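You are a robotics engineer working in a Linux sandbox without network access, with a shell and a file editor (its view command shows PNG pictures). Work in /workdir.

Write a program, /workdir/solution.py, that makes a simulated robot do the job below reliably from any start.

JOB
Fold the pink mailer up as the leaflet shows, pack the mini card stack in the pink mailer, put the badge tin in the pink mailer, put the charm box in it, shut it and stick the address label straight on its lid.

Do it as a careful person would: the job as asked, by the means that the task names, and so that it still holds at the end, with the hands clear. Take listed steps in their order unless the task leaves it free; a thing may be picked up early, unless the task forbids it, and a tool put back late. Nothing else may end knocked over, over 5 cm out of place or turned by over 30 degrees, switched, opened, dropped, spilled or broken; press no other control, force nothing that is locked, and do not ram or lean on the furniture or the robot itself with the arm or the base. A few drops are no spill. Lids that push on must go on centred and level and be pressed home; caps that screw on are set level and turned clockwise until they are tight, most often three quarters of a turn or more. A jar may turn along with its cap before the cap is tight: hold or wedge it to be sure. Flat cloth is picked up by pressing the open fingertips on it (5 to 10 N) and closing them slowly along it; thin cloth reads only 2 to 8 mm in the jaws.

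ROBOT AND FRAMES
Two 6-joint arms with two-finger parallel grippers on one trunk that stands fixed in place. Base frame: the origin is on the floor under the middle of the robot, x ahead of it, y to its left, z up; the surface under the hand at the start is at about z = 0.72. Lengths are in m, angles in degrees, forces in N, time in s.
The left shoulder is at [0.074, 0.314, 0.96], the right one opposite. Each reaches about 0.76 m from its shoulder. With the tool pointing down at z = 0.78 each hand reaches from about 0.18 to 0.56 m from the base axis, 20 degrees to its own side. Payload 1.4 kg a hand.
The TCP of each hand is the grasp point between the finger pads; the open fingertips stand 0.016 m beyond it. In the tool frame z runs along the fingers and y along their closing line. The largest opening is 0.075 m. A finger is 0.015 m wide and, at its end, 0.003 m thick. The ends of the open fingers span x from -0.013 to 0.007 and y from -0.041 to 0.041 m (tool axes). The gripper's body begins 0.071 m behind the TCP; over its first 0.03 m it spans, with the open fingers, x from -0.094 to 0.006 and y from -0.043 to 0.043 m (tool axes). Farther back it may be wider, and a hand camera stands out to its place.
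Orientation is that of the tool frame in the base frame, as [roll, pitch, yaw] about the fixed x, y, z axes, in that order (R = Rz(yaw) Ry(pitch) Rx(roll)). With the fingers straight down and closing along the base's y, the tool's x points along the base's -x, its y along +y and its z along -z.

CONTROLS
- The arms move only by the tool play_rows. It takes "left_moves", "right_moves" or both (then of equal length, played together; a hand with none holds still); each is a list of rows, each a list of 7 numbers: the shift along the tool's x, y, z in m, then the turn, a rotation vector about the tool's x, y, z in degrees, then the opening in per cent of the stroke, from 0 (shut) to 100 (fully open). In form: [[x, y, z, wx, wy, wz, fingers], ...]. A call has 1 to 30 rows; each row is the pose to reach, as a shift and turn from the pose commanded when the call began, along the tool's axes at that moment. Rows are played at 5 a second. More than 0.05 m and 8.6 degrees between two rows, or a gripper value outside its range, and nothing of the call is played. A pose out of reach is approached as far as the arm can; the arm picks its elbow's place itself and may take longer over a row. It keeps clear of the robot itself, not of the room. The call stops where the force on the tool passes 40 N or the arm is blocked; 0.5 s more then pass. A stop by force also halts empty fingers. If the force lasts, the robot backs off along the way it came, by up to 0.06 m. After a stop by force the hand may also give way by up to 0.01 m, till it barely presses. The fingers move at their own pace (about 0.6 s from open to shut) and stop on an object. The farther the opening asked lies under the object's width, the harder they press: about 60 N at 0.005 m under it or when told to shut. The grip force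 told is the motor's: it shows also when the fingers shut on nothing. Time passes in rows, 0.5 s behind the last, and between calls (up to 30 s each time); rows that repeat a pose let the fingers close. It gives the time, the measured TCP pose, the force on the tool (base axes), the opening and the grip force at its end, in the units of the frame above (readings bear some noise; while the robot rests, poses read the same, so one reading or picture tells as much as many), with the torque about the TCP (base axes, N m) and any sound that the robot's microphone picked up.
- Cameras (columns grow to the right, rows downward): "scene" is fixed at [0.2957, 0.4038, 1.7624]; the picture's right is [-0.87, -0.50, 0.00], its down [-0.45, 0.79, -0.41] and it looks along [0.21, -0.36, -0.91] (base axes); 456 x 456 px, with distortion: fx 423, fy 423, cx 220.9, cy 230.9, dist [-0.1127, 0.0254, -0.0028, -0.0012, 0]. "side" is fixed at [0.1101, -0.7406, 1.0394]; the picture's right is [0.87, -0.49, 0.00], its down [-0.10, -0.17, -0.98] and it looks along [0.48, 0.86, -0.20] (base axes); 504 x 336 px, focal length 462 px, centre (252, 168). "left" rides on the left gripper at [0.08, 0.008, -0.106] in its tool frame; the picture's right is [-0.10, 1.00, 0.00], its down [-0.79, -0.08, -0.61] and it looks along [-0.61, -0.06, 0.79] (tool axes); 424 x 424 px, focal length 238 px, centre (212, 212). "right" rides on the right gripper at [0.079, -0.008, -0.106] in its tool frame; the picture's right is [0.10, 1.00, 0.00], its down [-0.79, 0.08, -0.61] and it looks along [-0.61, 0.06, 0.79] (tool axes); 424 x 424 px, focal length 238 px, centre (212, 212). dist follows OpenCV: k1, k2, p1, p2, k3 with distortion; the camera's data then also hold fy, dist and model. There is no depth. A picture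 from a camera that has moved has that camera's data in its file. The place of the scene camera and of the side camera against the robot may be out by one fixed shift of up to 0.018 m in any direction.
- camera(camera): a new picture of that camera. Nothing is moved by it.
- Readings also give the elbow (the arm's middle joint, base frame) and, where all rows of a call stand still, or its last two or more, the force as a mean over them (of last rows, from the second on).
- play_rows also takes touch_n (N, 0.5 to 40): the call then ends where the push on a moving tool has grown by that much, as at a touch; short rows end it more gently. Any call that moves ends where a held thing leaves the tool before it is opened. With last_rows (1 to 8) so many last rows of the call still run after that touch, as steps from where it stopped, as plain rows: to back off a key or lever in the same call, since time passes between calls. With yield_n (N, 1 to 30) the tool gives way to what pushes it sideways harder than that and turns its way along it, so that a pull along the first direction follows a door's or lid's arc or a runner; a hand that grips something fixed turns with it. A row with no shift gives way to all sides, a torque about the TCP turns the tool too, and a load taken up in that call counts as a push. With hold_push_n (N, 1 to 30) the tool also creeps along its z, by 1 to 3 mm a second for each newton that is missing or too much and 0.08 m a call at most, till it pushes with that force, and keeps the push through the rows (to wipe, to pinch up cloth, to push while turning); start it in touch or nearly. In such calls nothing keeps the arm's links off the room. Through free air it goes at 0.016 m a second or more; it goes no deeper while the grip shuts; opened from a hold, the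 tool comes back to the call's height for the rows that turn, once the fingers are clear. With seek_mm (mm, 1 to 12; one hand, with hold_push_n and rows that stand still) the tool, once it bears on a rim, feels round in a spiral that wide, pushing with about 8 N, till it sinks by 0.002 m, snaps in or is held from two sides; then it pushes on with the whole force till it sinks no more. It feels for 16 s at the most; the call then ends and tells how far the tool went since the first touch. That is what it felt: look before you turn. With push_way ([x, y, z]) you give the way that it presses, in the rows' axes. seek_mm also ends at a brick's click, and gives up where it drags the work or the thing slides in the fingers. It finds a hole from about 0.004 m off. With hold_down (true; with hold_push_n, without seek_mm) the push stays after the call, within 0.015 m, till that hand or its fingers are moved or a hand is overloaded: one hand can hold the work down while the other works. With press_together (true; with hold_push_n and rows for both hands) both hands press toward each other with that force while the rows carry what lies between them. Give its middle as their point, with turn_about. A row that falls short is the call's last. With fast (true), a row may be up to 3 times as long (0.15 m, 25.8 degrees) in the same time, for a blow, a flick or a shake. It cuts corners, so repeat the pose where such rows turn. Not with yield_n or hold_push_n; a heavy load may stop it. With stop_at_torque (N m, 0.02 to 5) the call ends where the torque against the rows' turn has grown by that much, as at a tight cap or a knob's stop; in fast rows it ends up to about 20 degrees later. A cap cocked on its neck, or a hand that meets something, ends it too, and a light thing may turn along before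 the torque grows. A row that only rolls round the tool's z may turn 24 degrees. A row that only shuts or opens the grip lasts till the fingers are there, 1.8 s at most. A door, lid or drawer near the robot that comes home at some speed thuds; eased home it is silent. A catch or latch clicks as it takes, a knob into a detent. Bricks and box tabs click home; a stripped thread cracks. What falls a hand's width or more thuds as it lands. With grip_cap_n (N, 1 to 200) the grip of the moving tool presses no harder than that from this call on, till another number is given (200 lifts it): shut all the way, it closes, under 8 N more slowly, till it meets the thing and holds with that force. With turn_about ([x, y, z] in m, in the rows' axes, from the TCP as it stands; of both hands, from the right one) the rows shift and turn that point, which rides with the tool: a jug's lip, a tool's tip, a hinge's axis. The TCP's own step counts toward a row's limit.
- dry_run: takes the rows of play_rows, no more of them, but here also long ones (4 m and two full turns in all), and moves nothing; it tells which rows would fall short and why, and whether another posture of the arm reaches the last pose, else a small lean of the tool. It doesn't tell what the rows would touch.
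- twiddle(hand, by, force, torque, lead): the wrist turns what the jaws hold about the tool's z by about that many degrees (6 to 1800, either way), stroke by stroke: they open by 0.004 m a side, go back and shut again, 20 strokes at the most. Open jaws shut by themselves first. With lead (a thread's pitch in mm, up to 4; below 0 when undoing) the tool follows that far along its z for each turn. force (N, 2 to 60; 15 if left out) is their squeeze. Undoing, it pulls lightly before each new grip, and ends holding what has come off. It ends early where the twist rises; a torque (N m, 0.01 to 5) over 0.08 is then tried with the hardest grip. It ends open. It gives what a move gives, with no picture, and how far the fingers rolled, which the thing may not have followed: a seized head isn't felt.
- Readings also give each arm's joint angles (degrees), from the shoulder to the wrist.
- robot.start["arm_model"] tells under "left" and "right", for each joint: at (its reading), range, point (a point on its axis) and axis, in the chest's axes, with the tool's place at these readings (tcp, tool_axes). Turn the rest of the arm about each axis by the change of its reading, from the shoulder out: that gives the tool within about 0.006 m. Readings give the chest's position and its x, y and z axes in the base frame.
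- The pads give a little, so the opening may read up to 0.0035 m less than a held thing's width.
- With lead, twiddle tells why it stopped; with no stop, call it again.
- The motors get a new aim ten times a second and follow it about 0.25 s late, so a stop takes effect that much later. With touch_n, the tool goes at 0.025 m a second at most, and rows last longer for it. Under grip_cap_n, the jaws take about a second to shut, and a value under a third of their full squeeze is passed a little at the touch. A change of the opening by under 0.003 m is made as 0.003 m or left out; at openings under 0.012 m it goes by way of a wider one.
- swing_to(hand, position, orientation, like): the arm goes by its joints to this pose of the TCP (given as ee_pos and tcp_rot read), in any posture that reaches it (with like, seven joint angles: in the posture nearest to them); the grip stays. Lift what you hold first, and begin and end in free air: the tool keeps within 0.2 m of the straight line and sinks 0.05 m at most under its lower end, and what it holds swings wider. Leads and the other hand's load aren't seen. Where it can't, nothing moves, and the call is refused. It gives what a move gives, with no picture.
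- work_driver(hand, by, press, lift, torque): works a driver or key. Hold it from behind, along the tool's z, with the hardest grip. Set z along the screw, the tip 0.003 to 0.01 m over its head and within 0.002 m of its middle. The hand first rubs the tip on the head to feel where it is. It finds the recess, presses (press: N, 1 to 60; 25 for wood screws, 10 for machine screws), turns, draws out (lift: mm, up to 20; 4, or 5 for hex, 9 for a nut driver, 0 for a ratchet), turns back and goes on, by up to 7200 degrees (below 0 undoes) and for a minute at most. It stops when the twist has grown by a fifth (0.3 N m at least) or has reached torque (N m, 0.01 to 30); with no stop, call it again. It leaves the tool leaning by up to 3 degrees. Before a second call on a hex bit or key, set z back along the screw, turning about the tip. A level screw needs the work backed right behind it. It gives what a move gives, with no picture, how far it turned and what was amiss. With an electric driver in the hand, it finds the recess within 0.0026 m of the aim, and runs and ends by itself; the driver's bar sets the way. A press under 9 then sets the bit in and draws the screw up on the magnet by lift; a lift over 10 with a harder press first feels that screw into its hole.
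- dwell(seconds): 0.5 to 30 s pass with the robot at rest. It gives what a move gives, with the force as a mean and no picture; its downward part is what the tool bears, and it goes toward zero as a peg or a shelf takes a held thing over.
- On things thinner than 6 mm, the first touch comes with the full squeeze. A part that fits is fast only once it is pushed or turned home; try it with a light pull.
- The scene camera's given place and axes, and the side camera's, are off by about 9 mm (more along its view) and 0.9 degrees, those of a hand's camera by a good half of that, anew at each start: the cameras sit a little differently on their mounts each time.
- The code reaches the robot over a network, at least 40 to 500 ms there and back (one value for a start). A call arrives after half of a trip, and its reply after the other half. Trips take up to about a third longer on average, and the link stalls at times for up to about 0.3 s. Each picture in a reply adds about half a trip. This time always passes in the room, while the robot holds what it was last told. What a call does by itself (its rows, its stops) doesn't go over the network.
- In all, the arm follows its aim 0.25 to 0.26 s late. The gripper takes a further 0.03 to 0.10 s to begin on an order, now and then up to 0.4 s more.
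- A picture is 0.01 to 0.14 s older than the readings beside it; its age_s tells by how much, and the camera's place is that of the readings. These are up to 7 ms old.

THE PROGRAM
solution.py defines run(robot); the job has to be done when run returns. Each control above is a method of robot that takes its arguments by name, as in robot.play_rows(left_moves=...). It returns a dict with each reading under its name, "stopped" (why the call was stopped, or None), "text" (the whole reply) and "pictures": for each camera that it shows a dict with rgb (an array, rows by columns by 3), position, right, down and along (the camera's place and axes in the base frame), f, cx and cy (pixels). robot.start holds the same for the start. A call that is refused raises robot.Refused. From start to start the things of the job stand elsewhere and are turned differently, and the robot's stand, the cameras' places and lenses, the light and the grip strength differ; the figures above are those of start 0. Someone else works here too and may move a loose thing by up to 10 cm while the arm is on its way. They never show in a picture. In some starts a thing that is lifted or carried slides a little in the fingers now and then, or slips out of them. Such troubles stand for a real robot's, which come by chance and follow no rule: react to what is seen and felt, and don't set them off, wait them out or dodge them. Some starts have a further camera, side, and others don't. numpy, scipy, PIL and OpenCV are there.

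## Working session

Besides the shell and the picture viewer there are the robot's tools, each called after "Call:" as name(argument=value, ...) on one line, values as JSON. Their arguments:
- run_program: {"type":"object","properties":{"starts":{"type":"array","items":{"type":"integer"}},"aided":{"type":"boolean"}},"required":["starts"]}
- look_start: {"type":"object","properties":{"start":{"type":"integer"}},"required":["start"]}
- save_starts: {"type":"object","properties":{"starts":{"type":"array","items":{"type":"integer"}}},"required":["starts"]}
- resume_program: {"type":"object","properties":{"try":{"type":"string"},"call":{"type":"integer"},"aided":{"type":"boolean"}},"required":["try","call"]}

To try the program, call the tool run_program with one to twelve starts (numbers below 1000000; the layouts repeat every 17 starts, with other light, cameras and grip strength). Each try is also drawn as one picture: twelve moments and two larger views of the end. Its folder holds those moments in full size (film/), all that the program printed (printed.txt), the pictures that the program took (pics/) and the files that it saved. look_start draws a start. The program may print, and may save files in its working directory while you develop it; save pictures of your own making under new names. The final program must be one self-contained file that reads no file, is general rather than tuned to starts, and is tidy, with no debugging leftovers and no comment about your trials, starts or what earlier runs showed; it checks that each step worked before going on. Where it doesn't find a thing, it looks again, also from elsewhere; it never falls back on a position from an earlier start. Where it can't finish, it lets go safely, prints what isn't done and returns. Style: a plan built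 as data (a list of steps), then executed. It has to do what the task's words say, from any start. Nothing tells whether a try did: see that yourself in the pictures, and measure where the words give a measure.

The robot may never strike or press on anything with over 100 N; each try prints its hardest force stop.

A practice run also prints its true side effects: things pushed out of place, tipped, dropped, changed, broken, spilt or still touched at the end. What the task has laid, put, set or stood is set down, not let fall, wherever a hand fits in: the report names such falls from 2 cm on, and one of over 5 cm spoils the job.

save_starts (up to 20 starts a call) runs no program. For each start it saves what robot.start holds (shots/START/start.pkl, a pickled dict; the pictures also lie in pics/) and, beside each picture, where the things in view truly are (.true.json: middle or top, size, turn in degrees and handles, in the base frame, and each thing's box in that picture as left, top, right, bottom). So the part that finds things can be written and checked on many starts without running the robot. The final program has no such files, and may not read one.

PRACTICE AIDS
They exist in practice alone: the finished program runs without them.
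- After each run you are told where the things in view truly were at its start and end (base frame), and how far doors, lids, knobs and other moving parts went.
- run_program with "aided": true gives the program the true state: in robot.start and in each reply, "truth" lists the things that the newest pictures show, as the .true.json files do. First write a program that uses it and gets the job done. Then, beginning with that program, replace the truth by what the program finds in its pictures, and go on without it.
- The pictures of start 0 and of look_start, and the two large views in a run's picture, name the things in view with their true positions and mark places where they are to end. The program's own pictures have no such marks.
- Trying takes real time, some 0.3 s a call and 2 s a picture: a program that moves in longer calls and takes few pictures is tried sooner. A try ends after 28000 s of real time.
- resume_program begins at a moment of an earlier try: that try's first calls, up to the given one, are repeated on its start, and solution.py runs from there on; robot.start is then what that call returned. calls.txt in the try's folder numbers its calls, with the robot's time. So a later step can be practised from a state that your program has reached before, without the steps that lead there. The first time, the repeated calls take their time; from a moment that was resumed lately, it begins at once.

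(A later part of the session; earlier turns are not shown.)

```bash
cd /workdir && sed -n 1,420p src/f_fold.py
```

```text
# ---------------------------------------------------------------- folding

Work = namedtuple("Work", "effort side stages pin mailer")
EASY, HARD = 35.0, 90.0
BEST_PLACE = flat_pose(390, -50, 10)


def settled(angle, seconds=0.0):
    """The angle that a crease springs back to after it was held at this one."""
    return max(angle - 7, 0) * (0.63 - 0.13 * np.exp(-seconds / 12))


def resistance(panel, angle, rest):
    """The moment that it takes to fold a panel to an angle from the one that it rests at."""
    outline = PANELS[panel].outline
    return STIFF * 0.017 * np.ptp(outline[outline[:, 0] == 0, 1]) * (angle - max(rest, settled(angle)))


STIFF = 1.0


def chain(side, outer=0.0, bend=0.0):
    """Hinge angles of a side's outer wall, wall top and inner wall."""
    return {f"{SIDE[side]} outer wall": outer, f"{SIDE[side]} wall top": bend / 2, f"{SIDE[side]} inner wall": bend / 2}


def fingertip(finger=0, opening=0.0):
    """The end of one finger (+1 or -1 along the closing line) or of both, in the tool's frame."""
    return FINGERTIP + vec(0, finger * (opening / 2 + 1.5), 0)


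def touching(attitudes, frame, panel, out, along, edge):
    """Poses in which the shut fingers lie against a panel's outer face with their tips at a spot, and how far off the face these are.

    Fingers that meet the panel's free edge first do so as far from their tips as the spot lies from that edge.
    """
    if edge:
        axis = attitudes[:, :3, 2] @ frame[:3, :3]
        slant = np.clip(atan(-axis[:, 2], -axis[:, 0]), 0, 90) * (axis[:, 2] < 0)
        out = out + (PANELS[panel].outline[:, 0].max() - out) * (1 - cos(slant)) + 4 * sin(slant)
    poses = placed(attitudes, (frame @ shift(out, along))[..., :3, 3])
    centres, radii = gripper_balls(0, 0)
    own = BEHIND_TIP[:len(radii)] < 65
    local = apply(inv(frame) @ poses, centres[own])
    offs = np.where(beside(panel, local) < radii[own], radii[own] + local[..., 2], 0).clip(0)
    off, webs = offs.max(-1), centres[own, 0] < -10
    return shift(*np.outer(-frame[:3, 2], off + CARD / 2)) @ poses, np.where(offs[:, webs].max(-1) > offs[:, ~webs].max(-1), np.inf, off)


def skimming(attitudes, point, finger=0, opening=0.0):
    """Poses with a fingertip over this point and the finger's lowest part at its height."""
    poses = placed(attitudes, point, fingertip(finger, opening))
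    centres, radii = gripper_balls(opening, 0)
    end = (BEHIND_TIP[:len(radii)] < 12) & (finger * centres[:, 1] >= 0)
    return shift(z=point[2] - (apply(poses, centres[end])[..., 2] - radii[end]).min(-1)) @ poses


def aside(mailer, side, poses):
    """A cost that keeps a hand's body on its own side of the mailer."""
    return np.maximum(200 - side * apply(inv(mailer.pose) @ poses, vec(-30, 0, -130))[..., 1], 0) / 100


def lying(mailer):
    return {name: frame for name, frame in mailer.frames().items() if frame[2, 2] > cos(4) and frame[2, 3] < TABLE + 12}


def off_card(mailer, poses):
    """An infinite cost for poses in which the fingertips are not well on a panel that lies on the table."""
    off = np.min([beside(name, apply(inv(frame) @ poses, FINGERTIP)) for name, frame in lying(mailer).items()], axis=0)
    return np.where(off > -6, np.inf, 0)


def pinning(mailer, spots, force):
    """A stage in which the shut fingers pin the card to the table at one of some spots, given in the mailer's frame."""
    attitudes = flat_pose(0, 0, heading_of(mailer.pose), 0) @ ATTITUDES[-ATTITUDES[:, 2, 2] > cos(50)]
    down = np.concatenate([skimming(attitudes, apply(mailer.pose, vec(*spot, CARD))) for spot in spots])
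    return Stage(down, 0, mailer, tuple(lying(mailer)), off_card(mailer, down) + 8 * (1 + down[:, 2, 2]), wrench(-force * UP), ALONE)


def holding(cell, side, spots, work, force):
    """Where a hand can pin the mailer to the table, out of the way of the other hand's coming work."""
    pin = pinning(cell.mailer, spots, force)
    pin = pin._replace(cost=pin.cost + 3 * aside(cell.mailer, side, pin.poses))
    stages = [pin, Stage(pin.poses @ shift(z=-60), 0, cell.mailer, other=ALONE)]
    stages += [pin._replace(mailer=stage.mailer, other=posture(cell, -side, stage)) for stage in work[::-1]]
    return cell.choose(side, stages)[0]


def posture(cell, side, stage):
    return cell.arms[side].solve(stage.poses)[0], stage.opening, stage.force


def plan_work(cell, side, stages, alike=0, spots=(), force=20.0, held=None):
    """Choose one hand's way through some stages and, given spots for it, how the other hand pins the mailer for the first `held`."""
    stages, pin = [stage._replace(other=ALONE) for stage in stages], None
    for _ in range(2):
        way = picks(stages, cell.thread(side, stages, alike))
        effort = cell.effort
        if not spots:
            break
        pin = holding(cell, -side, spots, way[:held], force)
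        effort += cell.effort
        if cell.effort < 10:
            break
        stages[:held] = [stage._replace(other=posture(cell, -side, pin)) for stage in stages[:held]]
    return Work(effort, side, way, pin, cell.mailer)


def easiest(planner, sides):
    """The work as planned for whichever of these hands does it most easily."""
    works = []
    for side in sides:
        with suppress(Trouble):
            works.append(planner(side))
        if works and works[-1].effort < EASY:
            break
    return min(works, key=lambda work: work.effort, default=None)


def following(cell, stages, planned):
    """Stages moved along with the mailer, which stood at `planned` when they were made."""
    motion = cell.mailer.pose @ inv(planned.pose)
    if np.linalg.norm(apply(motion, planned.pose[:3, 3]) - planned.pose[:3, 3]) > 20 or abs(heading_of(motion)) > 8:
        raise Trouble("the mailer has moved")
    return [stage._replace(poses=motion @ stage.poses, mailer=stage.mailer.folded({}, motion @ stage.mailer.pose)) for stage in stages]


def hold(cell, side, stage):
    """Come down on the mailer along the fingers and stay pressed on it."""
    cell.travel(side, stage.poses @ shift(z=-60), stage.opening)
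    look(cell, side)
    down = following(cell, [stage], stage.mailer)[0].poses
    rows = cell.track(side, [Way(shift(z=8) @ down)], 12)
    rows += cell.track(side, [Way(down), Way(None, None, stage.force)], 4, rows)
    cell.play({side: rows})


def lift_off(cell, side, distance=60):
    """Take the push away and back off, as nearly along the fingers as there is room."""
    arm = cell.arms[side]
    swerves = np.stack(grid((0, -0.4, 0.4), (0, -0.4, 0.4), (0, 0.6, 3)), 1)
    ways, cost = distance * unit(swerves - arm.target[:3, 2]), np.minimum(np.linalg.norm(swerves, axis=1), 1) * 8
    for share in (0.2, 0.5, 1):
        joints, room = arm.solve(shift(*share * ways.T) @ arm.target)
        short = np.minimum([room - 3, *cell.margins(side, joints, Stage(None, arm.grip, cell.mailer)).values()], 0)
        cost += (short ** 2).sum(0) / 4 + 1000 * (room < 0)
    cell.move(side, Way(None), Way(shift(*ways[cost.argmin()]) @ arm.target), pace=15)


def begin(cell, work):
    """Bring the hands to the start of some work; gives its stages, fitted to where the mailer is then seen."""
    cell.park(work.side if work.pin else -work.side)
    if work.pin:
        hold(cell, -work.side, work.pin)
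    cell.travel(work.side, following(cell, work.stages, work.mailer)[0].poses, work.stages[0].opening)
    look(cell, work.side)
    return following(cell, work.stages, work.mailer)


def between(start, goal, share):
    """A pose on the table part of the way from one to another."""
    return flat_pose(*(start + (goal - start) * share)[:2, 3], heading_of(start) + wrap(heading_of(goal) - heading_of(start)) * share)


def remoteness(start, goal):
    """How far one pose on the table is from another, counting a degree as three millimetres."""
    return np.linalg.norm(np.r_[(goal - start)[:2, 3], 3 * wrap(heading_of(goal) - heading_of(start))])


def drawn(mailer, spot, goal):
    """How near to a goal one pull at a spot brings the flat mailer; off its middle, a pull also turns it."""
    lever = np.subtract(spot, (53, 0))
    spin = vec(-lever[1], lever[0]) / (lever @ lever + 21000)
    rates = np.vstack([np.eye(2) + np.outer((spot[1], -spot[0]), spin), 3 * np.degrees(spin)])
    wanted = inv(mailer.pose) @ goal
    pull = np.linalg.lstsq(rates, np.r_[wanted[:2, 3], 3 * heading_of(wanted)], rcond=None)[0]
    return mailer.pose @ flat_pose(*rates @ pull * (1, 1, 1 / 3) * min(1, 70 / np.linalg.norm(pull)), z=0)


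def dragging(mailer, spot, goal):
    """Stages in which the shut fingertips press on the card and draw it along; they slip on it by most of its way."""
    pull = apply(inv(mailer.pose) @ goal, vec(*spot, 0)) - vec(*spot, 0)
    down = pinning(mailer, [spot - 0.4 * pull[:2]], 4.0)
    way, stages = mailer.pose[:3, :3] @ (1.8 * pull + 6 * unit(pull)), []
    for share in (0, 0.5, 1):
        state, poses = mailer.folded({}, between(mailer.pose, goal, share)), shift(*share * way) @ down.poses
        stages.append(down._replace(poses=poses, mailer=state, cost=3 * down.cost + (off_card(state, poses) if share == 1 else 0)))
    above = [stage._replace(poses=shift(z=height) @ stage.poses, force=FREE, cost=0.0)
             for stage, height in ((stages[0], 60), (stages[0], 8), (stages[0], 0), (stages[-1], 60))]
    return above[:3] + stages + above[3:]


def gripping(frame, out, along, tilt, flip):
    """Poses that grip a panel with the fingertips at a spot, from its free edge, turned by `tilt` in its plane."""
    return frame @ shift(out, along) @ turn(2, tilt) @ turn(1, -90) @ turn(2, 90 * flip) @ shift(*-FINGERTIP)


def towing(mailer, goal):
    """Stages in which the fingers take the standing front wall and carry the mailer by it."""
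    along, tilt, flip = grid((-40, -25, 25, 40), range(-45, 46, 15), (1, -1))
    stages = []
    for share, out, opening, lift in ((0, 95, 40, 0), (0, 40, 40, 0), (0, 40, 0, 0), (0, 40, 0, 3), (0.5, 40, 0, 3), (1, 40, 0, 3),
                                      (1, 40, 0, 0), (1, 40, 40, 0), (1, 95, 40, 0)):
        state = mailer.folded({}, between(mailer.pose, goal, share))
        poses = shift(z=lift) @ gripping(state.frames()["front wall"], out, along, tilt, flip)
        stages.append(Stage(poses, opening, state, ("front wall",), (tilt / 45) ** 2 + (along / 40) ** 2 / 3))
    return stages


def next_stroke(cell, goal):
    """The work that brings the mailer nearest to a goal in one go; None if there is none that brings it much nearer."""
    mailer, far = cell.mailer, remoteness(cell.mailer.pose, goal)
    if mailer.angles["front wall"] > 60:
        strokes = [(None, between(mailer.pose, goal, share * min(1, 200 / far))) for share in (1, 0.6, 0.3)]
    else:
        spots = [(0, 0), (83, 0), (165, 0), (235, 0)] + [(0, side * y) for side in SIDE for y in (60, 120, 180)]
        strokes = [(spot, between(mailer.pose, drawn(mailer, spot, goal), share)) for spot in spots for share in (1, 0.6)]
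    crowded = crowding(cell, mailer)
    left = [remoteness(aim, goal) + max(crowding(cell, mailer.folded({}, aim)) - crowded - 25, 0) / 4 for _, aim in strokes]
    best, least = None, far - 8
    for remains, (spot, aim) in sorted(zip(left, strokes), key=lambda pair: pair[0]):
        for side in SIDE if remains < least else ():
            with suppress(Trouble):
                stages = dragging(mailer, spot, aim) if spot else towing(mailer, aim)
                work = plan_work(cell, side, stages, len(stages) - 1)
                cost = remains + work.effort / 3 + np.linalg.norm((cell.arms[side].target - work.stages[0].poses)[:3, 3]) / 100
                best, least = (work, cost) if cost < least else (best, least)
    return best


def slide(cell, goal):
    """Bring the mailer as near to a place on the table as the hands can, stroke by stroke."""
    for _ in range(10):
        say("   slide", round(remoteness(cell.mailer.pose, goal)), six_of(inv(goal) @ cell.mailer.pose)[[0, 1, 5]])
        work = remoteness(cell.mailer.pose, goal) > 20 and next_stroke(cell, goal)
        if not work:
            return
        stages = begin(cell, work)
        rows = cell.track(work.side, ways_of(stages[1:2]), 12)
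        rows += cell.track(work.side, ways_of(stages[2:4]), 4, rows)
        rows += cell.track(work.side, ways_of(stages[4:]), 10, rows)
        cell.play({work.side: rows})
        cell.mailer = stages[-1].mailer
        look(cell, work.side, moved=40)


def crowding(cell, mailer):
    """A cost for the mailer's being too near other things, or over the table's edge."""
    corners = np.concatenate([apply(frame, np.c_[outline, np.zeros(len(outline))]) for name, frame in mailer.frames().items()
                              for ends in [PANELS[name].outline] for outline in (ends, (ends + np.roll(ends, 1, 0)) / 2)])
    gaps = [block.distance(corners).min() - (35 if name == "address label" else 15) for name, block in cell.blocks.items()]
    worked = [mailer.point(name, 70, 0) for name in ("front wall", "left inner wall", "right inner wall")]
    gaps.append(apply(inv(cell.places["table's edge"]), worked)[:, 0].min() - 10)
    return (np.minimum(gaps, 0) ** 2).sum() / 4


def good_places(cell):
    """Places that the mailer has room in, those first that suit the arms best and are nearest."""
    poses = flat_pose(*grid(range(325, 446, 15), range(-230, 71, 20), range(-20, 31, 5)))
    costs = np.array([(remoteness(BEST_PLACE, pose) / 25) ** 2 + remoteness(cell.mailer.pose, pose) / 40
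                      + crowding(cell, cell.mailer.folded({}, pose)) for pose in poses])
    chosen = []
    for i in np.argsort(costs):
        if costs[i] < costs.min() + 45 and all(remoteness(pose, poses[i]) > 32 for pose in chosen):
            chosen.append(poses[i])
    return chosen


def arranged(cell, planner, sides):
    """Some work, planned; if the arms cannot do it well where the mailer stands, it is first slid to where they can."""
    mailer, work = cell.mailer, easiest(planner, sides)
    best, least = None, work.effort - EASY if work else np.inf
    for pose in good_places(cell)[:14] if least > HARD - EASY else ():
        cell.mailer = mailer.folded({}, pose)
        elsewhere = easiest(planner, sides)
        if elsewhere and elsewhere.effort < least:
            best, least = pose, elsewhere.effort
        if least < EASY:
            break
    cell.mailer = mailer
    if best is not None:
        slide(cell, best)
        work = easiest(planner, sides)
    if work is None:
        raise Trouble("the arms cannot get at the work")
    return work


def eased(cell, work, hinge, seconds):
    """Keep a panel at the end of its way for a while; gives the stages that let it spring back, and where it will rest."""
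    cell.wait(seconds)
    rest = settled(work[-1].mailer.angles[hinge], seconds + 2)
    back = [(stage, stage.mailer.angles[hinge]) for stage in work[-2::-1] if stage.mailer.angles[hinge] > rest - 14]
    return [stage._replace(force=stage.force * np.clip((angle - rest) / (angle - settled(angle)), 0, 1)) for stage, angle in back], rest


def prying(mailer, panel, alongs, pin, rock=32):
    """Stages in which one finger pins the card behind a crease while the other grips the panel's edge and takes it up."""
    reach, start = PANELS[panel].outline[:, 0].max(), mailer.angles[panel]
    hinge = mailer.folded({panel: 0}).frames()[panel]
    fin, along, nod = grid((90, -90), alongs, range(-40, 41, 10))
    behind = min(OPEN - reach - 1, 16)

    def stage(tilt, gripped=False, height=0.0, force=pin, share=1.0):
        angle = start + max(tilt, 0) * (1 + behind / reach) * gripped
        width = reach * cos(angle - tilt) + behind * cos(tilt) - 3 if gripped else OPEN
        pivot = hinge @ shift(-behind, along, CARD / 2 + height)
        poses = pivot @ turn(1, -tilt) @ shift(width / 2 + 3, 0, 6 * np.abs(sin(nod))) @ turn(0, nod) @ attitude(fin) @ shift(*-FINGERTIP)
        load = wrench(-force * UP, share * (pivot[:, :3, 3] - apply(poses, FINGERTIP)))
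        return Stage(poses, reach * cos(start) - 7 if gripped else OPEN, mailer.folded({panel: angle}), (panel, PANELS[panel].parent),
                     np.abs(nod) / 30, load)

    return ([stage(-2, height=height, force=0) for height in (45, 18, 0)] + [stage(-2, share=0), stage(-2, True, share=0.6)]
            + [stage(tilt, True) for tilt in (rock / 2, rock)] + [stage(rock), stage(rock / 2, height=25, force=0)])


def level(cell, side, stage):
    """Press both open fingertips down; tells how the planned poses must be moved to lie as the fingers found the work."""
    arm, correction = cell.arms[side], np.eye(4)
    ends = [fingertip(finger, stage.opening) for finger in (1, -1)]
    for _ in range(2):
        cell.move(side, Way(correction @ stage.poses, None, stage.force), pace=4)
        planned = apply(stage.poses, ends)
        rise = apply(arm.pose, ends)[:, 2] - planned[:, 2]
        line = planned[0] - planned[1]
        tilt = unit(np.cross(line, UP)) * atan(rise[0] - rise[1], np.linalg.norm(line))
        correction = shift(z=rise.mean()) @ about(planned.mean(0), pose_of(np.r_[0, 0, 0, tilt]))
        say("   level", rise)
    return correction


def pry(cell, panel, sides, alongs, least, squeeze, pin, rock=34, pace=9, tries=6):
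    """Pry a flat panel up, again and again, until it stays open by an angle."""
    side = arranged(cell, lambda side: plan_work(cell, side, prying(cell.mailer, panel, alongs, pin, rock), 8), sides).side
    cell.park(-side)
    variant = cell.thread(side, prying(cell.mailer, panel, alongs, pin, rock), 8)
    cell.travel(side, picks(prying(cell.mailer, panel, alongs, pin, rock), variant)[0].poses, OPEN)
    for attempt in range(tries + 1):
        cell.follow(side, picks(prying(cell.mailer, panel, alongs, pin, rock), variant)[1:2], pace=12)
        look(cell, side, [span(panel, 0, 35)] * (attempt > 0))
        if cell.mailer.angles[panel] >= least or attempt == tries:
            break
        work = picks(prying(cell.mailer, panel, alongs, pin, rock), variant)
        cell.follow(side, work[2:3], pace=5)
        correction = level(cell, side, work[3])
        work = [stage._replace(poses=correction @ stage.poses) for stage in work]
        cell.follow(side, work[3:4], pace=5)
        cell.move(side, Way(None, work[4].opening, work[4].force), pace=9, grip_cap_n=squeeze)
        cell.trace("in %.0f" % work[4].opening, side)
        cell.follow(side, work[5:7], pace=pace, fast=pace > 9, rest=1)
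        cell.trace("up", side, SIDE[side])
        cell.follow(side, work[7:8], pace=3, grip_cap_n=200)
        cell.follow(side, work[8:], pace=12)
    cell.follow(side, picks(prying(cell.mailer, panel, alongs, pin, rock), variant)[:1], pace=15)
    if cell.mailer.angles[panel] < least:
        raise Trouble(f"the {panel} does not come up")


def paging(mailer, side, top):
    """Stages that take the lid by a wing and turn it over like a page; the card may swivel in the fingers."""
    wall, wing = "back wall", f"{SIDE[side]} lid wing"
    tilt, bend, flip = grid(range(-50, 51, 10), range(0, 50, 8), (1, -1))
    start, ajar = mailer.angles[wall], mailer.angles[wing]

    def stage(angle, opening=0.0):
        state = mailer.folded({wall: angle, "lid": 0})
        poses = gripping(state.frames()["lid"] @ PANELS[wing].hinge @ turn(1, -bend), 28, -side * 52, side * tilt, flip)
        return Stage(poses, opening, state, (wing, "lid"), (bend / 25) ** 2 + (tilt / 50) ** 2)

    taken = stage(start, 24)
    entry = placed(taken.poses, mailer.point(wing, 60, -side * 56) + vec(0, 0, max(20 - ajar, 0) / 3))
    return ([taken._replace(poses=shift(z=30) @ entry, touches=()), taken._replace(poses=entry), taken]
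            + [stage(angle) for angle in np.linspace(start, top, 13)])


def raise_back_wall(cell, side, top=126, seconds=28):
    wall, spots = "back wall", [(x, -side * 55) for x in (-38, -26)]
    work = begin(cell, arranged(cell, lambda side: plan_work(cell, side, paging(cell.mailer, side, top), 3, spots, 22), [side]))
    cell.follow(side, work[:3], pace=7)
    cell.trace("at", side, SIDE[side])
    cell.move(side, Way(None, 0), rest=1, grip_cap_n=200)
    cell.trace("grip", side, "scene")
    cell.follow(side, work[3:9], pace=14)
    cell.trace("turn", side, "scene")
    cell.follow(side, work[9:], pace=14)
    cell.trace("turn", side, "scene")
    back, rest = eased(cell, work, wall, seconds)
    cell.follow(side, back, pace=14)
    cell.trace("back", side, "scene")
    cell.mailer = cell.mailer.folded({wall: rest})
    cell.move(side, Way(None, 50), rest=1)
    lift_off(cell, side)
    lift_off(cell, -side)
    look(cell, -side, [span(wall, 50, 110), span("lid", -10, 40)])


def pushing(state, side, panel, spot, rest, lengthwise=0.0, edge=False):
    """A stage in which the shut fingers push a panel round from its outer face, and with a force toward its hinge."""
    frame = state.frames()[panel]
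    poses, off = touching(flat_pose(0, 0, heading_of(state.pose), 0) @ ATTITUDES, frame, panel, *spot, edge)
    force = frame[:3, :3] @ vec(-lengthwise, 0, resistance(panel, state.angles[panel], rest) / spot[0])
    return Stage(poses, 0, state, (), np.where(off > 17, np.inf, (off / 7) ** 2 + aside(state, side, poses)), wrench(force))


def straddling(state, first, second, touches, nods, twists=(0,)):
    """A stage with one fingertip at each of two points of the mailer's frame; the hand may nod about the line through them."""
    line = unit(second - first)
    nod, twist, flip = grid(nods, twists, (0, 180))
    poses = state.pose @ shift(*(first + second) / 2) @ turn(2, atan(-line[0], line[1]) + twist) @ turn(0, np.degrees(np.arcsin(line[2])))
    poses = poses @ turn(1, nod) @ attitude(flip) @ shift(*-FINGERTIP)
    return Stage(poses, np.linalg.norm(second - first), state, touches, (nod / 40) ** 2 + (twist / 15) ** 2)


def coming_up(mailer, stage, away):
    """Two stages that bring the fingers in beside where they begin to push."""
    return [Stage(shift(*away) @ stage.poses @ shift(z=-back), 0, mailer) for back in (60, 0)]


def carrying_over(mailer, side, end, top):
    """Stages in which the shut fingers get behind the front or the back wall and carry it over the base."""
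```

```bash
cd /workdir && sed -n 420,520p src/f_fold.py; cat src/x_dev.py src/y1.py src/h_label.py src/y3.py
```

```text
    """Stages in which the shut fingers get behind the front or the back wall and carry it over the base."""
    wall = f"{END[end]} wall"
    rest = mailer.angles[wall]
    push = [pushing(mailer.folded({wall: angle}), side, wall, (np.interp(angle, (60, 120), (50, 46)), end * side * (62 + 6 * end)), rest,
                    np.interp(angle, (45, 70, 90, 120), (2, 0.5, 0.5, 2)), end == FRONT)
            for angle in np.r_[np.linspace(rest + 2, 122, int((122 - rest) / 14) + 1), np.linspace(122, top, 4)[1:]]]
    return coming_up(mailer, push[0], 16 * end * mailer.pose[:3, 0]) + push


def rolling(mailer, side):
    """Stages that lift a side's inner wall, take it and the outer wall between the fingers and close them on each other."""
    inner = f"{SIDE[side]} inner wall"
    bent = mailer.angles[inner] + mailer.angles[f"{SIDE[side]} wall top"]
    stages = [pushing(mailer.folded(chain(side, *angles)), side, inner, (out, side * 18), bent / 2, lengthwise, True)
              for angles, out, lengthwise in (((0, bent + 2), 49, 1.5), ((3, bent + 15), 49, 1.5), ((15, 48), 47, 1), ((40, 50), 45, 0.5))]
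    touches = carried_by(f"{SIDE[side]} outer wall") + [f"{SIDE[side]} {end} ear" for end in END.values()]
    for angles, outside, out, push in (((65, 50), (148, 52), 42, 0.8), ((88, 52), (108, 50), 42, 1), ((92, 76), (102, 46), 41, 2),
                                       ((92, 102), (94, 40), 39, 2), ((90, 135), (90, 34), 36, 0), ((90, 172), (89, 32), 33, 0)):
        state = mailer.folded(chain(side, *angles))
        tips = [vec(-16, side * outside[0], outside[1]), apply(inv(mailer.pose), state.point(inner, out, side * 16, -CARD / 2))]
        stage = straddling(state, *tips[::-side], touches, range(-52, 21, 4), (-10, 0, 10) if angles[0] < 90 else (0,))
        stages.append(stage._replace(force=wrench(STIFF * push * state.frames()[inner][:3, 2])))
    return coming_up(mailer, stages[0], 16 * side * mailer.pose[:3, 1]) + stages


def roll_in(cell, side):
    spots = [(x, -side * y) for x in (-22, -8, 8) for y in (35, 50)]
    work = begin(cell, arranged(cell, lambda side: plan_work(cell, side, rolling(cell.mailer, side), 2, spots), [side]))
    cell.follow(side, work[:2], pace=9)
    cell.trace("in", side, SIDE[side])
    for i in range(2, len(work)):
        cell.follow(side, work[i:i + 1], pace=8)
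        cell.trace("roll", side, "scene")
    cell.move(side, Way(None, 0), rest=5, grip_cap_n=25)
    cell.trace("pinch", side, SIDE[side])
    cell.mailer = work[-1].mailer
    cell.move(side, Way(None, 26), rest=1, grip_cap_n=200)
    cell.trace("open", side, SIDE[side])
    lift_off(cell, side)
    lift_off(cell, -side)
    look(cell, side)


def stepwise(cell, side, stages, **options):
    if not STEP: return cell.follow(side, stages, **options)
    for stage in stages:
        cell.follow(side, [stage], **options); cell.trace("F%.1f" % np.linalg.norm(stage.force[:3]), side, "scene")


STEP = 1


def carry_over(cell, end, top=146, seconds=10):
    wall = f"{END[end]} wall"
    planned = arranged(cell, lambda side: plan_work(cell, side, carrying_over(cell.mailer, side, end, top), 2,
                                                    [(-end * x, -side * y) for x in (20, 35) for y in (45, 65)], held=-3), (end, -end))
    side, work = planned.side, begin(cell, planned)
    cell.follow(side, work[:2], pace=9)
    cell.trace("in", side, SIDE[side])
    stepwise(cell, side, work[2:-3], pace=8)
    cell.mailer = work[-4].mailer
    lift_off(cell, -side)
    cell.park(-side)
    cell.trace("alone", side, "scene")
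    stepwise(cell, side, work[-3:], pace=8)
    back, rest = eased(cell, work, wall, seconds)
    stepwise(cell, side, back, pace=12)
    cell.mailer = cell.mailer.folded({wall: rest})
    lift_off(cell, side)
    look(cell, None, [span(wall, 50, 110)], 40)


def turning_in(mailer, side, end, top):
    """Stages in which the shut fingers push an ear, low down, round into the box."""
    ear = f"{SIDE[side]} {END[end]} ear"
    along, rest = -side * end * 17, mailer.angles[ear]
    push = [pushing(mailer.folded({ear: angle}), side, ear, (34, along), rest) for angle in np.linspace(rest + 2, top, 10)]
    return coming_up(mailer, push[0], -14 * mailer.frames()[ear][:3, 2] + 4 * UP) + push


def fold_ear(cell, side, end, top=163, seconds=3):
    ear, spots = f"{SIDE[side]} {END[end]} ear", [(x, -side * y) for x in (-15, 15) for y in (55, 120)]
    work = begin(cell, arranged(cell, lambda side: plan_work(cell, side, turning_in(cell.mailer, side, end, top), 2, spots, 22), [side]))
    cell.follow(side, work[:2], pace=9)
    cell.trace("in", side, SIDE[side])
    stepwise(cell, side, work[2:], pace=9)
    back, rest = eased(cell, work, ear, seconds)
    cell.follow(side, back, pace=12)
    cell.mailer = cell.mailer.folded({ear: rest})
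    lift_off(cell, side)
    lift_off(cell, -side)
    look(cell, -side, [span(ear, 40, 120)])
# ---- development only
import os, pickle, sys, time
np.set_printoptions(precision=1, suppress=True, linewidth=200)
OUT=open('out.txt','w')
def say(*a): print(*a,file=OUT); OUT.flush()
START=int(os.getcwd().split('start')[-1]) if 'start' in os.getcwd() else 0
CAL={6:{LEFT:[.2,.3,.3,2.9,-.1,1.8,17.6,2.9,-5,-.3,-.9,-.1],RIGHT:[-.9,.2,0,.9,-2,-2.8,3.9,2.9,-3.4,.1,-.8,-.2]}}
short=lambda n:''.join(w[0] for w in n.split())
LONG={short(n):n for n in PANELS}
def ang(**a): return {LONG[k]:v for k,v in a.items()}
KEEP=None
class Dev(Cell):
    told=0; n=0; t=0; G=np.eye(4); step=None
    def __init__(s,robot):
        s.mock=type(robot).__name__=='Sim'; s.truth={}
        if s.mock: globals().update(JOINT_SAG=np.zeros(6),JOINT_PLAY=np.zeros(6))
        if robot.start['time_s']>1 and not s.mock:
            import glob
            for f in sorted(glob.glob(f'/workdir/runs/*_start{START}/ck_*.pkl'),reverse=True):
                d=pickle.load(open(f,'rb'))
                if abs(d['t']-robot.start['time_s'])<.01: break
            else: raise SystemExit('no checkpoint')
            blank=pickle.load(open(f'/workdir/shots/{START%17}/start.pkl','rb')); Cell.__init__(s,type('R',(),{'start':blank})); s.robot=robot
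            arms=d.pop('arms'); m=d.pop('mailer'); s.blocks={k:Block(*v) for k,v in d.pop('blocks').items()}; s.__dict__.update(d); s.mailer=Mailer(*m); say('resumed',f,s.step)
            for k in SIDE: s.arms[k].__dict__.update(arms[k])
        else: Cell.__init__(s,robot)
        s.note(robot.start)
    def checkpoint(s,step):
        s.step=step
        if s.mock: return
        s.wait(.5); d={k:v for k,v in s.__dict__.items() if k not in('robot',)}
        d.update(arms={k:a.__dict__ for k,a in s.arms.items()},mailer=(s.mailer.pose,s.mailer.angles),blocks={k:(b.pose,b.size) for k,b in s.blocks.items()})
        pickle.dump(d,open(f'ck_{s.n:04d}.pkl','wb')); say(f'CHECKPOINT #{s.n} t{s.t:.0f} {step}')
    def looked(s,p,m,a,doubts):
        t=s.true_mailer(); d=six_of(inv(t.pose)@m.pose)
        say(f'   look #{s.n} {len(a)} {a.mean() if len(a) else 0:.2f} d{d} moved{six_of(inv(s.mailer.pose)@m.pose)[[0,1,5]]} ±{doubts["pose"]:.1f} '+' '.join(f"{short(n)}={m.angles[n]:.0f}±{v:.0f}({t.angles[n]:.0f})" for n,v in doubts.items() if n!='pose' and(v>1.5 or abs(m.angles[n]-t.angles[n])>2 or abs(m.angles[n]-s.mailer.angles[n])>2)))
        im=p.rgb.copy(); im[p.hidden>0]=im[p.hidden>0]*.8+(0,0,30); im=cv2.resize(im.astype('uint8'),None,fx=1.5,fy=1.5,interpolation=cv2.INTER_CUBIC)[...,::-1].copy()
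        e=visible_edges(p,m); o,c=edge_offsets(p,e,3)
        for q,oo,cc in zip(e.pixels,o,c): cv2.circle(im,tuple(int(v) for v in ((q+.5)*1.5-.5)*8),9,(0,160,0) if cc>.4 and abs(oo)<1.5 else (0,255,255) if cc>.4 else (0,0,255),-1,cv2.LINE_AA,3)
        cv2.imwrite(f'look_{s.n:04d}.jpg',im); pickle.dump(dict(rgb=p.rgb.astype('uint8'),hidden=np.packbits(p.hidden>0),pose=p.pose,focal=p.focal,centre=p.centre,distortion=p.distortion,guess=(s.mailer.pose,s.mailer.angles),found=(m.pose,m.angles),true=(t.pose,t.angles)),open(f'look_{s.n:04d}.pkl','wb'))
    def note(s,r):
        s.fresh=set()
        for t in r.get('truth') or []: n=t['name'].replace('pink mailer ',''); s.truth[n]=t; s.fresh.add(n)
        s.t=r.get('time_s',s.t)
    def call(s,c,**k):
        r=Cell.call(s,c,**k); s.n+=1; s.note(r)
        if TEXT: say('TEXT',s.n,[k for k in r if not k.startswith(('left_','right_'))],[l for l in r['text'].split('\n') if not l.startswith(('left_','right_','chest','time_s'))])
        if r.get('sound'): say('   SOUND #%d'%s.n,r['sound'])
        if r.get('stopped') or any('out of reach' in k for k in r): say('   STOP #%d'%s.n,r.get('stopped'),[r[k] for k in r if 'out of reach' in k])
        return r
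    def true_mailer(s):
        m=s.truth['pink mailer']; return Mailer(s.G@flat_pose(1000*m['centre'][0],1000*m['centre'][1],m['yaw']+90),{n:t['now'] for n,t in s.truth.items() if n in PANELS})
    def cheat(s,*cams):
        for c in cams: s.call('camera',camera=c)
        s.mailer=s.true_mailer()
    def show(s,tag,side=None,cam=None,pt=FINGERTIP):
        if cam: s.call('camera',camera=cam)
        m=s.truth['pink mailer']; o=f'#{s.n} t{s.t:.0f} {tag}'
        if side:
            a=s.arms[side]; B=inv(s.mailer.pose); o+=f' tip{apply(B@a.pose,pt)} err{apply(B@a.pose,pt)-apply(B@a.target,pt)} F{B[:3,:3]@a.load} w{a.width:.1f} lag {np.linalg.norm(six_of(inv(a.reading)@a.command).reshape(2,3),axis=1).round()}'
        say(o,'|',np.array(m['centre'])*1000,round(m['yaw']+90,1),m['tilt'],' '.join(f"{short(n)}{'' if n in s.fresh else '~'}={t['now']:.{0 if abs(t['now'])>9 else 1}f}" for n,t in s.truth.items() if 'now' in t and abs(t['now'])>.45))
    def thread(s,side,stages,alike=0): return s.planned(Cell.thread,side,stages,alike)
    def route(s,side,goal,opening):
        t=time.time(); r=Cell.route(s,side,goal,opening)
        if VERBOSE and time.time()-t>1.5: say(f'   route {SIDE[side]} {time.time()-t:.1f}s',len(r))
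        return r
    def planned(s,f,side,stages,*a):
        t=time.time()
        try: r=f(s,side,stages,*a)
        except Trouble:
            say('   NO WAY',SIDE[side],np.r_[s.mailer.pose[:2,3],heading_of(s.mailer.pose)].round())
            for j,st in enumerate(stages if VERBOSE>1 and not s.told else []):
                s.told=1
                q,room=s.arms[side].solve(st.poses); k=(room>1)&np.isfinite(st.cost)
                if not k.any(): say('    ',j,'unreachable',room.max().round(1)); continue
                M=s.margins(side,q[k],pick(st,k)); w=np.min(list(M.values()),0); i=w.argmax(); say('    ',j,'reach',k.sum(),'free',(w>-12).sum(),{n:round(v[i]) for n,v in M.items() if v[i]<0})
            raise
        if VERBOSE:
            w={}; rooms=[]; A=[]
            for j,st in enumerate(picks(stages,r)):
                q,room=s.arms[side].solve(st.poses); rooms.append(room)
                for n,v in s.margins(side,q,st).items():
                    if v<w.get(n,(-1,))[0]: w[n]=(round(float(v)),j)
                R=(inv(flat_pose(0,0,heading_of(s.mailer.pose)))@st.poses)[:3,:3] if s.mailer else st.poses; tw,ln=atan(R[1,2],R[0,2]),np.degrees(np.arccos(np.clip(-R[2,2],-1,1))); U=inv(attitude(0,tw,ln))[:3,:3]@R
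                a=f'{wrap(-atan(U[1,0],U[0,0])):.0f}/{tw:.0f}/{ln:.0f}'
                if VERBOSE>2: say('     ',j,q.round(0),room.round(0),a)
                if not A or A[-1]!=a: A.append(a)
            say(f'   {f.__name__} {SIDE[side]} {time.time()-t:.1f}s room {min(rooms):.0f} effort {s.effort:.0f}',w,' '.join(A if VERBOSE>1 else A[:1]+A[1:][-1:]))
        return r
    def observe(s,tag='',*a,**k):
        if not s.mock: s.call('camera',camera='scene')
        guess=s.mailer; true=s.true_mailer()
        s.mailer=Mailer(true.pose,{**(guess.angles if guess else {}),**{n:a for n,a in true.angles.items() if n in s.fresh}}); s.show(tag)
    def trace(s,tag,side=None,cam=None,pt=FINGERTIP):
        if VERBOSE: s.show(tag,side,None if s.mock else cam,pt)
    def begin(s):
        if s.step: return
        s.cheat()
        for k in SIDE: s.park(k)
        if s.mock:
            for n,(P,) in pickle.load(open('/workdir/dev/places.pkl','rb'))[s.robot.layout].items(): note_place(s,n,P)
            if not CALIBRATE: return
        def surv():
            p=photograph(s)
            for n in THINGS:
                miss=survey(s,p,[n]); t=s.truth.get(n); P=s.places.get(n)
                say('   ',n,round(p.rating,2),miss or np.r_[P[:2,3],heading_of(P)],t and not miss and np.r_[(inv(s.G)@P)[:2,3]-1000*np.array(t['centre'][:2]),wrap(heading_of(P)-t['yaw']-90*(n=='address label'),180)])
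        if not s.mock: surv()
        calibrate(s); s.G=s.mailer.pose@inv(s.true_mailer().pose)
        if not s.mock: surv()
        say('L',s.arms[LEFT].errors,'\nR',s.arms[RIGHT].errors,'\nG',six_of(inv(s.true_mailer().pose)@s.G@s.true_mailer().pose)); s.checkpoint('calibrated')
real_look=look
def look(c,side=None,choices=(),moved=14.0):
    if c.mock and not CALIBRATE: c.cheat(); return {}
    try: d=real_look(c,side,choices,moved)
    except Trouble:
        if not RESCUE: raise
        say('   LOOK FAILED'); d={}
    if RESCUE:
        t=c.true_mailer(); e=six_of(inv(t.pose)@c.mailer.pose); bad={n:a for n,a in t.angles.items() if n in c.fresh and abs(a-c.mailer.angles[n])>8}
        if bad: say('   RESCUE',{short(n):(round(c.mailer.angles[n]),a) for n,a in bad.items()}); c.mailer=c.mailer.folded(bad)
        if np.abs(e).max()>7: say('   RESCUE',e); c.mailer=c.mailer.folded({},t.pose)
    return d
def steps(c,*todo):
    names=[' '.join([t[0].__name__]+[str(a) for a in t[1:3] if not isinstance(a,tuple)]) for t in todo]
    for n,t in list(zip(names,todo))[names.index(c.step)+1 if c.step in names else 0:]:
        say('>>',n); t[0](c,*t[1:]); c.show('done'); c.checkpoint(n)
RESCUE=1; VERBOSE=1; TEXT=0; CALIBRATE=0
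def run(robot):
    import traceback
    c=Dev(robot)
    try: main(c)
    except Exception: say(''.join(traceback.format_exc().splitlines(True)[-7:]))
def place(c): slide(c,good_places(c)[0])
TODO=[(place,),(pry,'front wall',(RIGHT,LEFT),(-50,-25,25,50),17,13,20,35),(pry,'left lid wing',(LEFT,RIGHT),(-58,),17,7,13),(raise_back_wall,LEFT),(carry_over,BACK),(carry_over,FRONT),(fold_ear,RIGHT,FRONT),(fold_ear,RIGHT,BACK),(fold_ear,LEFT,FRONT),(fold_ear,LEFT,BACK),
      (pry,'left inner wall',(LEFT,),(-25,0,25),17,7,14),(roll_in,LEFT),(pry,'right inner wall',(RIGHT,),(-25,0,25),17,7,14),(roll_in,RIGHT)]
def main(c):
    c.begin()
    if c.mock and not c.step: c.robot.set(**SET); c.wait(.5); c.cheat()
    todo=TODO[FROM:TO]
    steps(c,*todo)
FROM=0;TO=99;SET={}
# ---------------------------------------------------------------- labelling

LABEL = "address label"
LABEL_GRIP = shift(14 - LABEL_LENGTH / 2)


def examine(cell, side, name, distance=200):
    """Bring a hand's camera over a thing and find its place there."""
    centre = apply(cell.places[name], vec(0, 0, THINGS[name].size[2]))
    attitudes = ATTITUDES[(ATTITUDES[:, 2, :3] @ LINE_OF_SIGHT) < -cos(40)]
    cell.travel(side, viewing(cell, side, centre, (distance, distance + 40), attitudes, 30 * (1 + attitudes[:, 2, :3] @ LINE_OF_SIGHT)), OPEN)
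    picture = photograph(cell, side)
    pose = locate(picture, name, cell.places[name], (120, 120, THINGS[name].ranges[2]))
    cell.found(picture, name, pose)
    if pose is None:
        raise Trouble(f"the {name} is not where it was")
    note_place(cell, name, pose)


def label_grips():
    """Tool poses, in the label's frame, that pinch its free end, and what speaks against each."""
    yaw, pitch, fin = grid(range(-50, 51, 10), range(20, 56, 5), (90, -90))
    return LABEL_GRIP @ turn(2, yaw) @ attitude(fin, 0, 90 - pitch) @ shift(*-FINGERTIP), (yaw / 15) ** 2 + ((pitch - 20) / 10) ** 2


def peeling(cell):
    """Stages that take the label by the end that stands out from the feeder and draw it off."""
    grips, cost = label_grips()
    label = cell.places[LABEL] @ shift(z=FEEDER_TOP)
    return [Stage(label @ motion @ grips @ shift(z=-back), opening, cell.mailer, touches, cost)
            for motion, back, opening, touches in ((shift(z=5), 45, 36, ()), (shift(), 0, 36, (LABEL,)), (shift(), 0, 0, (LABEL,)),
                                                   (shift(-10, 0, 12), 0, 0, (LABEL,)), (shift(-15, 0, 70), 0, 0, ()))]
def found(s,p,name,pose):
    t=s.truth.get(name); say(f'   found #{s.n}',name,round(p.rating,2),pose is not None and t and np.r_[(inv(s.G)@pose)[:2,3]-1000*np.array(t['centre'][:2]),wrap(heading_of(inv(s.G)@pose)-t['yaw']-90*(name=='address label'),180)])
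Dev.found=found
def lab(c,tag,*cams):
    for k in cams: 
        if not c.mock and (k!='side' or 'side' in c.robot.start['pictures']): c.call('camera',camera=k)
    t=c.truth[LABEL]; a=c.arms[RIGHT]; P=inv(a.pose@shift(*FINGERTIP))@c.G@flat_pose(*1000*np.array(t['centre'][:2]),t['yaw']+90,1000*t['centre'][2])
    say(f'#{c.n} {tag}',{k:v for k,v in t.items() if k not in('name','box','size')},LABEL in c.fresh,'in tool',P[:3,3],'w%.1f'%a.width,a.load)
def label_test(c):
    if not c.mock: examine(c,RIGHT,LABEL)
    grips,cost=label_grips(); st=peeling(c); spot=c.mailer.pose@shift(SPOT,0,CARD)
    def lay(up,back=0,opening=0): return Stage(shift(z=up)@spot@grips@shift(z=-back),opening,c.mailer,tuple(PANELS),cost)
    st2=[lay(70),lay(4),lay(6,40,10)]
    cost2=c.rate_alike(RIGHT,st2)[1]; st[0]=st[0]._replace(cost=cost+cost2); v=c.thread(RIGHT,st,4); w=picks(st,v); w2=picks(st2,v)
    g=grips[v[0]]; pitch=np.degrees(np.arcsin(-g[2,2])); say('pitch',pitch,'yaw',atan(g[1,2],g[0,2]))
    c.travel(RIGHT,w[0].poses,36); lab(c,'before','right')
    c.follow(RIGHT,w[1:2],pace=6); lab(c,'at','right','side')
    c.move(RIGHT,Way(None,0),rest=3,grip_cap_n=CAP); lab(c,'shut','right','side')
    c.follow(RIGHT,w[3:4],pace=3); lab(c,'peel','right','side')
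    c.follow(RIGHT,w[4:],pace=8); lab(c,'up','right','side')
    c.travel(RIGHT,w2[0].poses,pace=8); lab(c,'over','right','side')
    pin=holding(c,LEFT,[(SPOT+25,0)],w2[1:],6)
    c.travel(LEFT,pin.poses@shift(z=-70),0); lab(c,'watch','left')
    for up in (45,30,18,10,4):
        c.move(RIGHT,Way(shift(z=up-4)@w2[1].poses),pace=4); lab(c,f'down {up}','left','right')
    c.move(LEFT,Way(shift(z=8)@pin.poses),pace=12); c.move(LEFT,Way(pin.poses),Way(None,None,pin.force),pace=4); lab(c,'pinned','left','right')
    c.move(RIGHT,Way(shift(z=3)@w2[1].poses,8),rest=2,grip_cap_n=200); lab(c,'open','left','right')
    for back in (8,16,28):
        c.move(RIGHT,Way(shift(*-back*unit(w2[1].poses[:3,2]*(1,1,0))+(0,0,3))@w2[1].poses),pace=4); lab(c,f'back {back}','left','right')
    lift_off(c,RIGHT); c.park(RIGHT)
    c.move(LEFT,Way(shift(*-55*c.mailer.pose[:3,0])@pin.poses,None,pin.force/2),pace=6); lab(c,'wiped','left')
    lift_off(c,LEFT); lab(c,'end','left','scene')
SPOT=12; CAP=10
def main(c):
    global CAP
    c.begin()
    if START>16 or c.mock:
        CAP=5 if START>33 else 200; steps(c,(label_test,))
    else: steps(c,*TODO)
```

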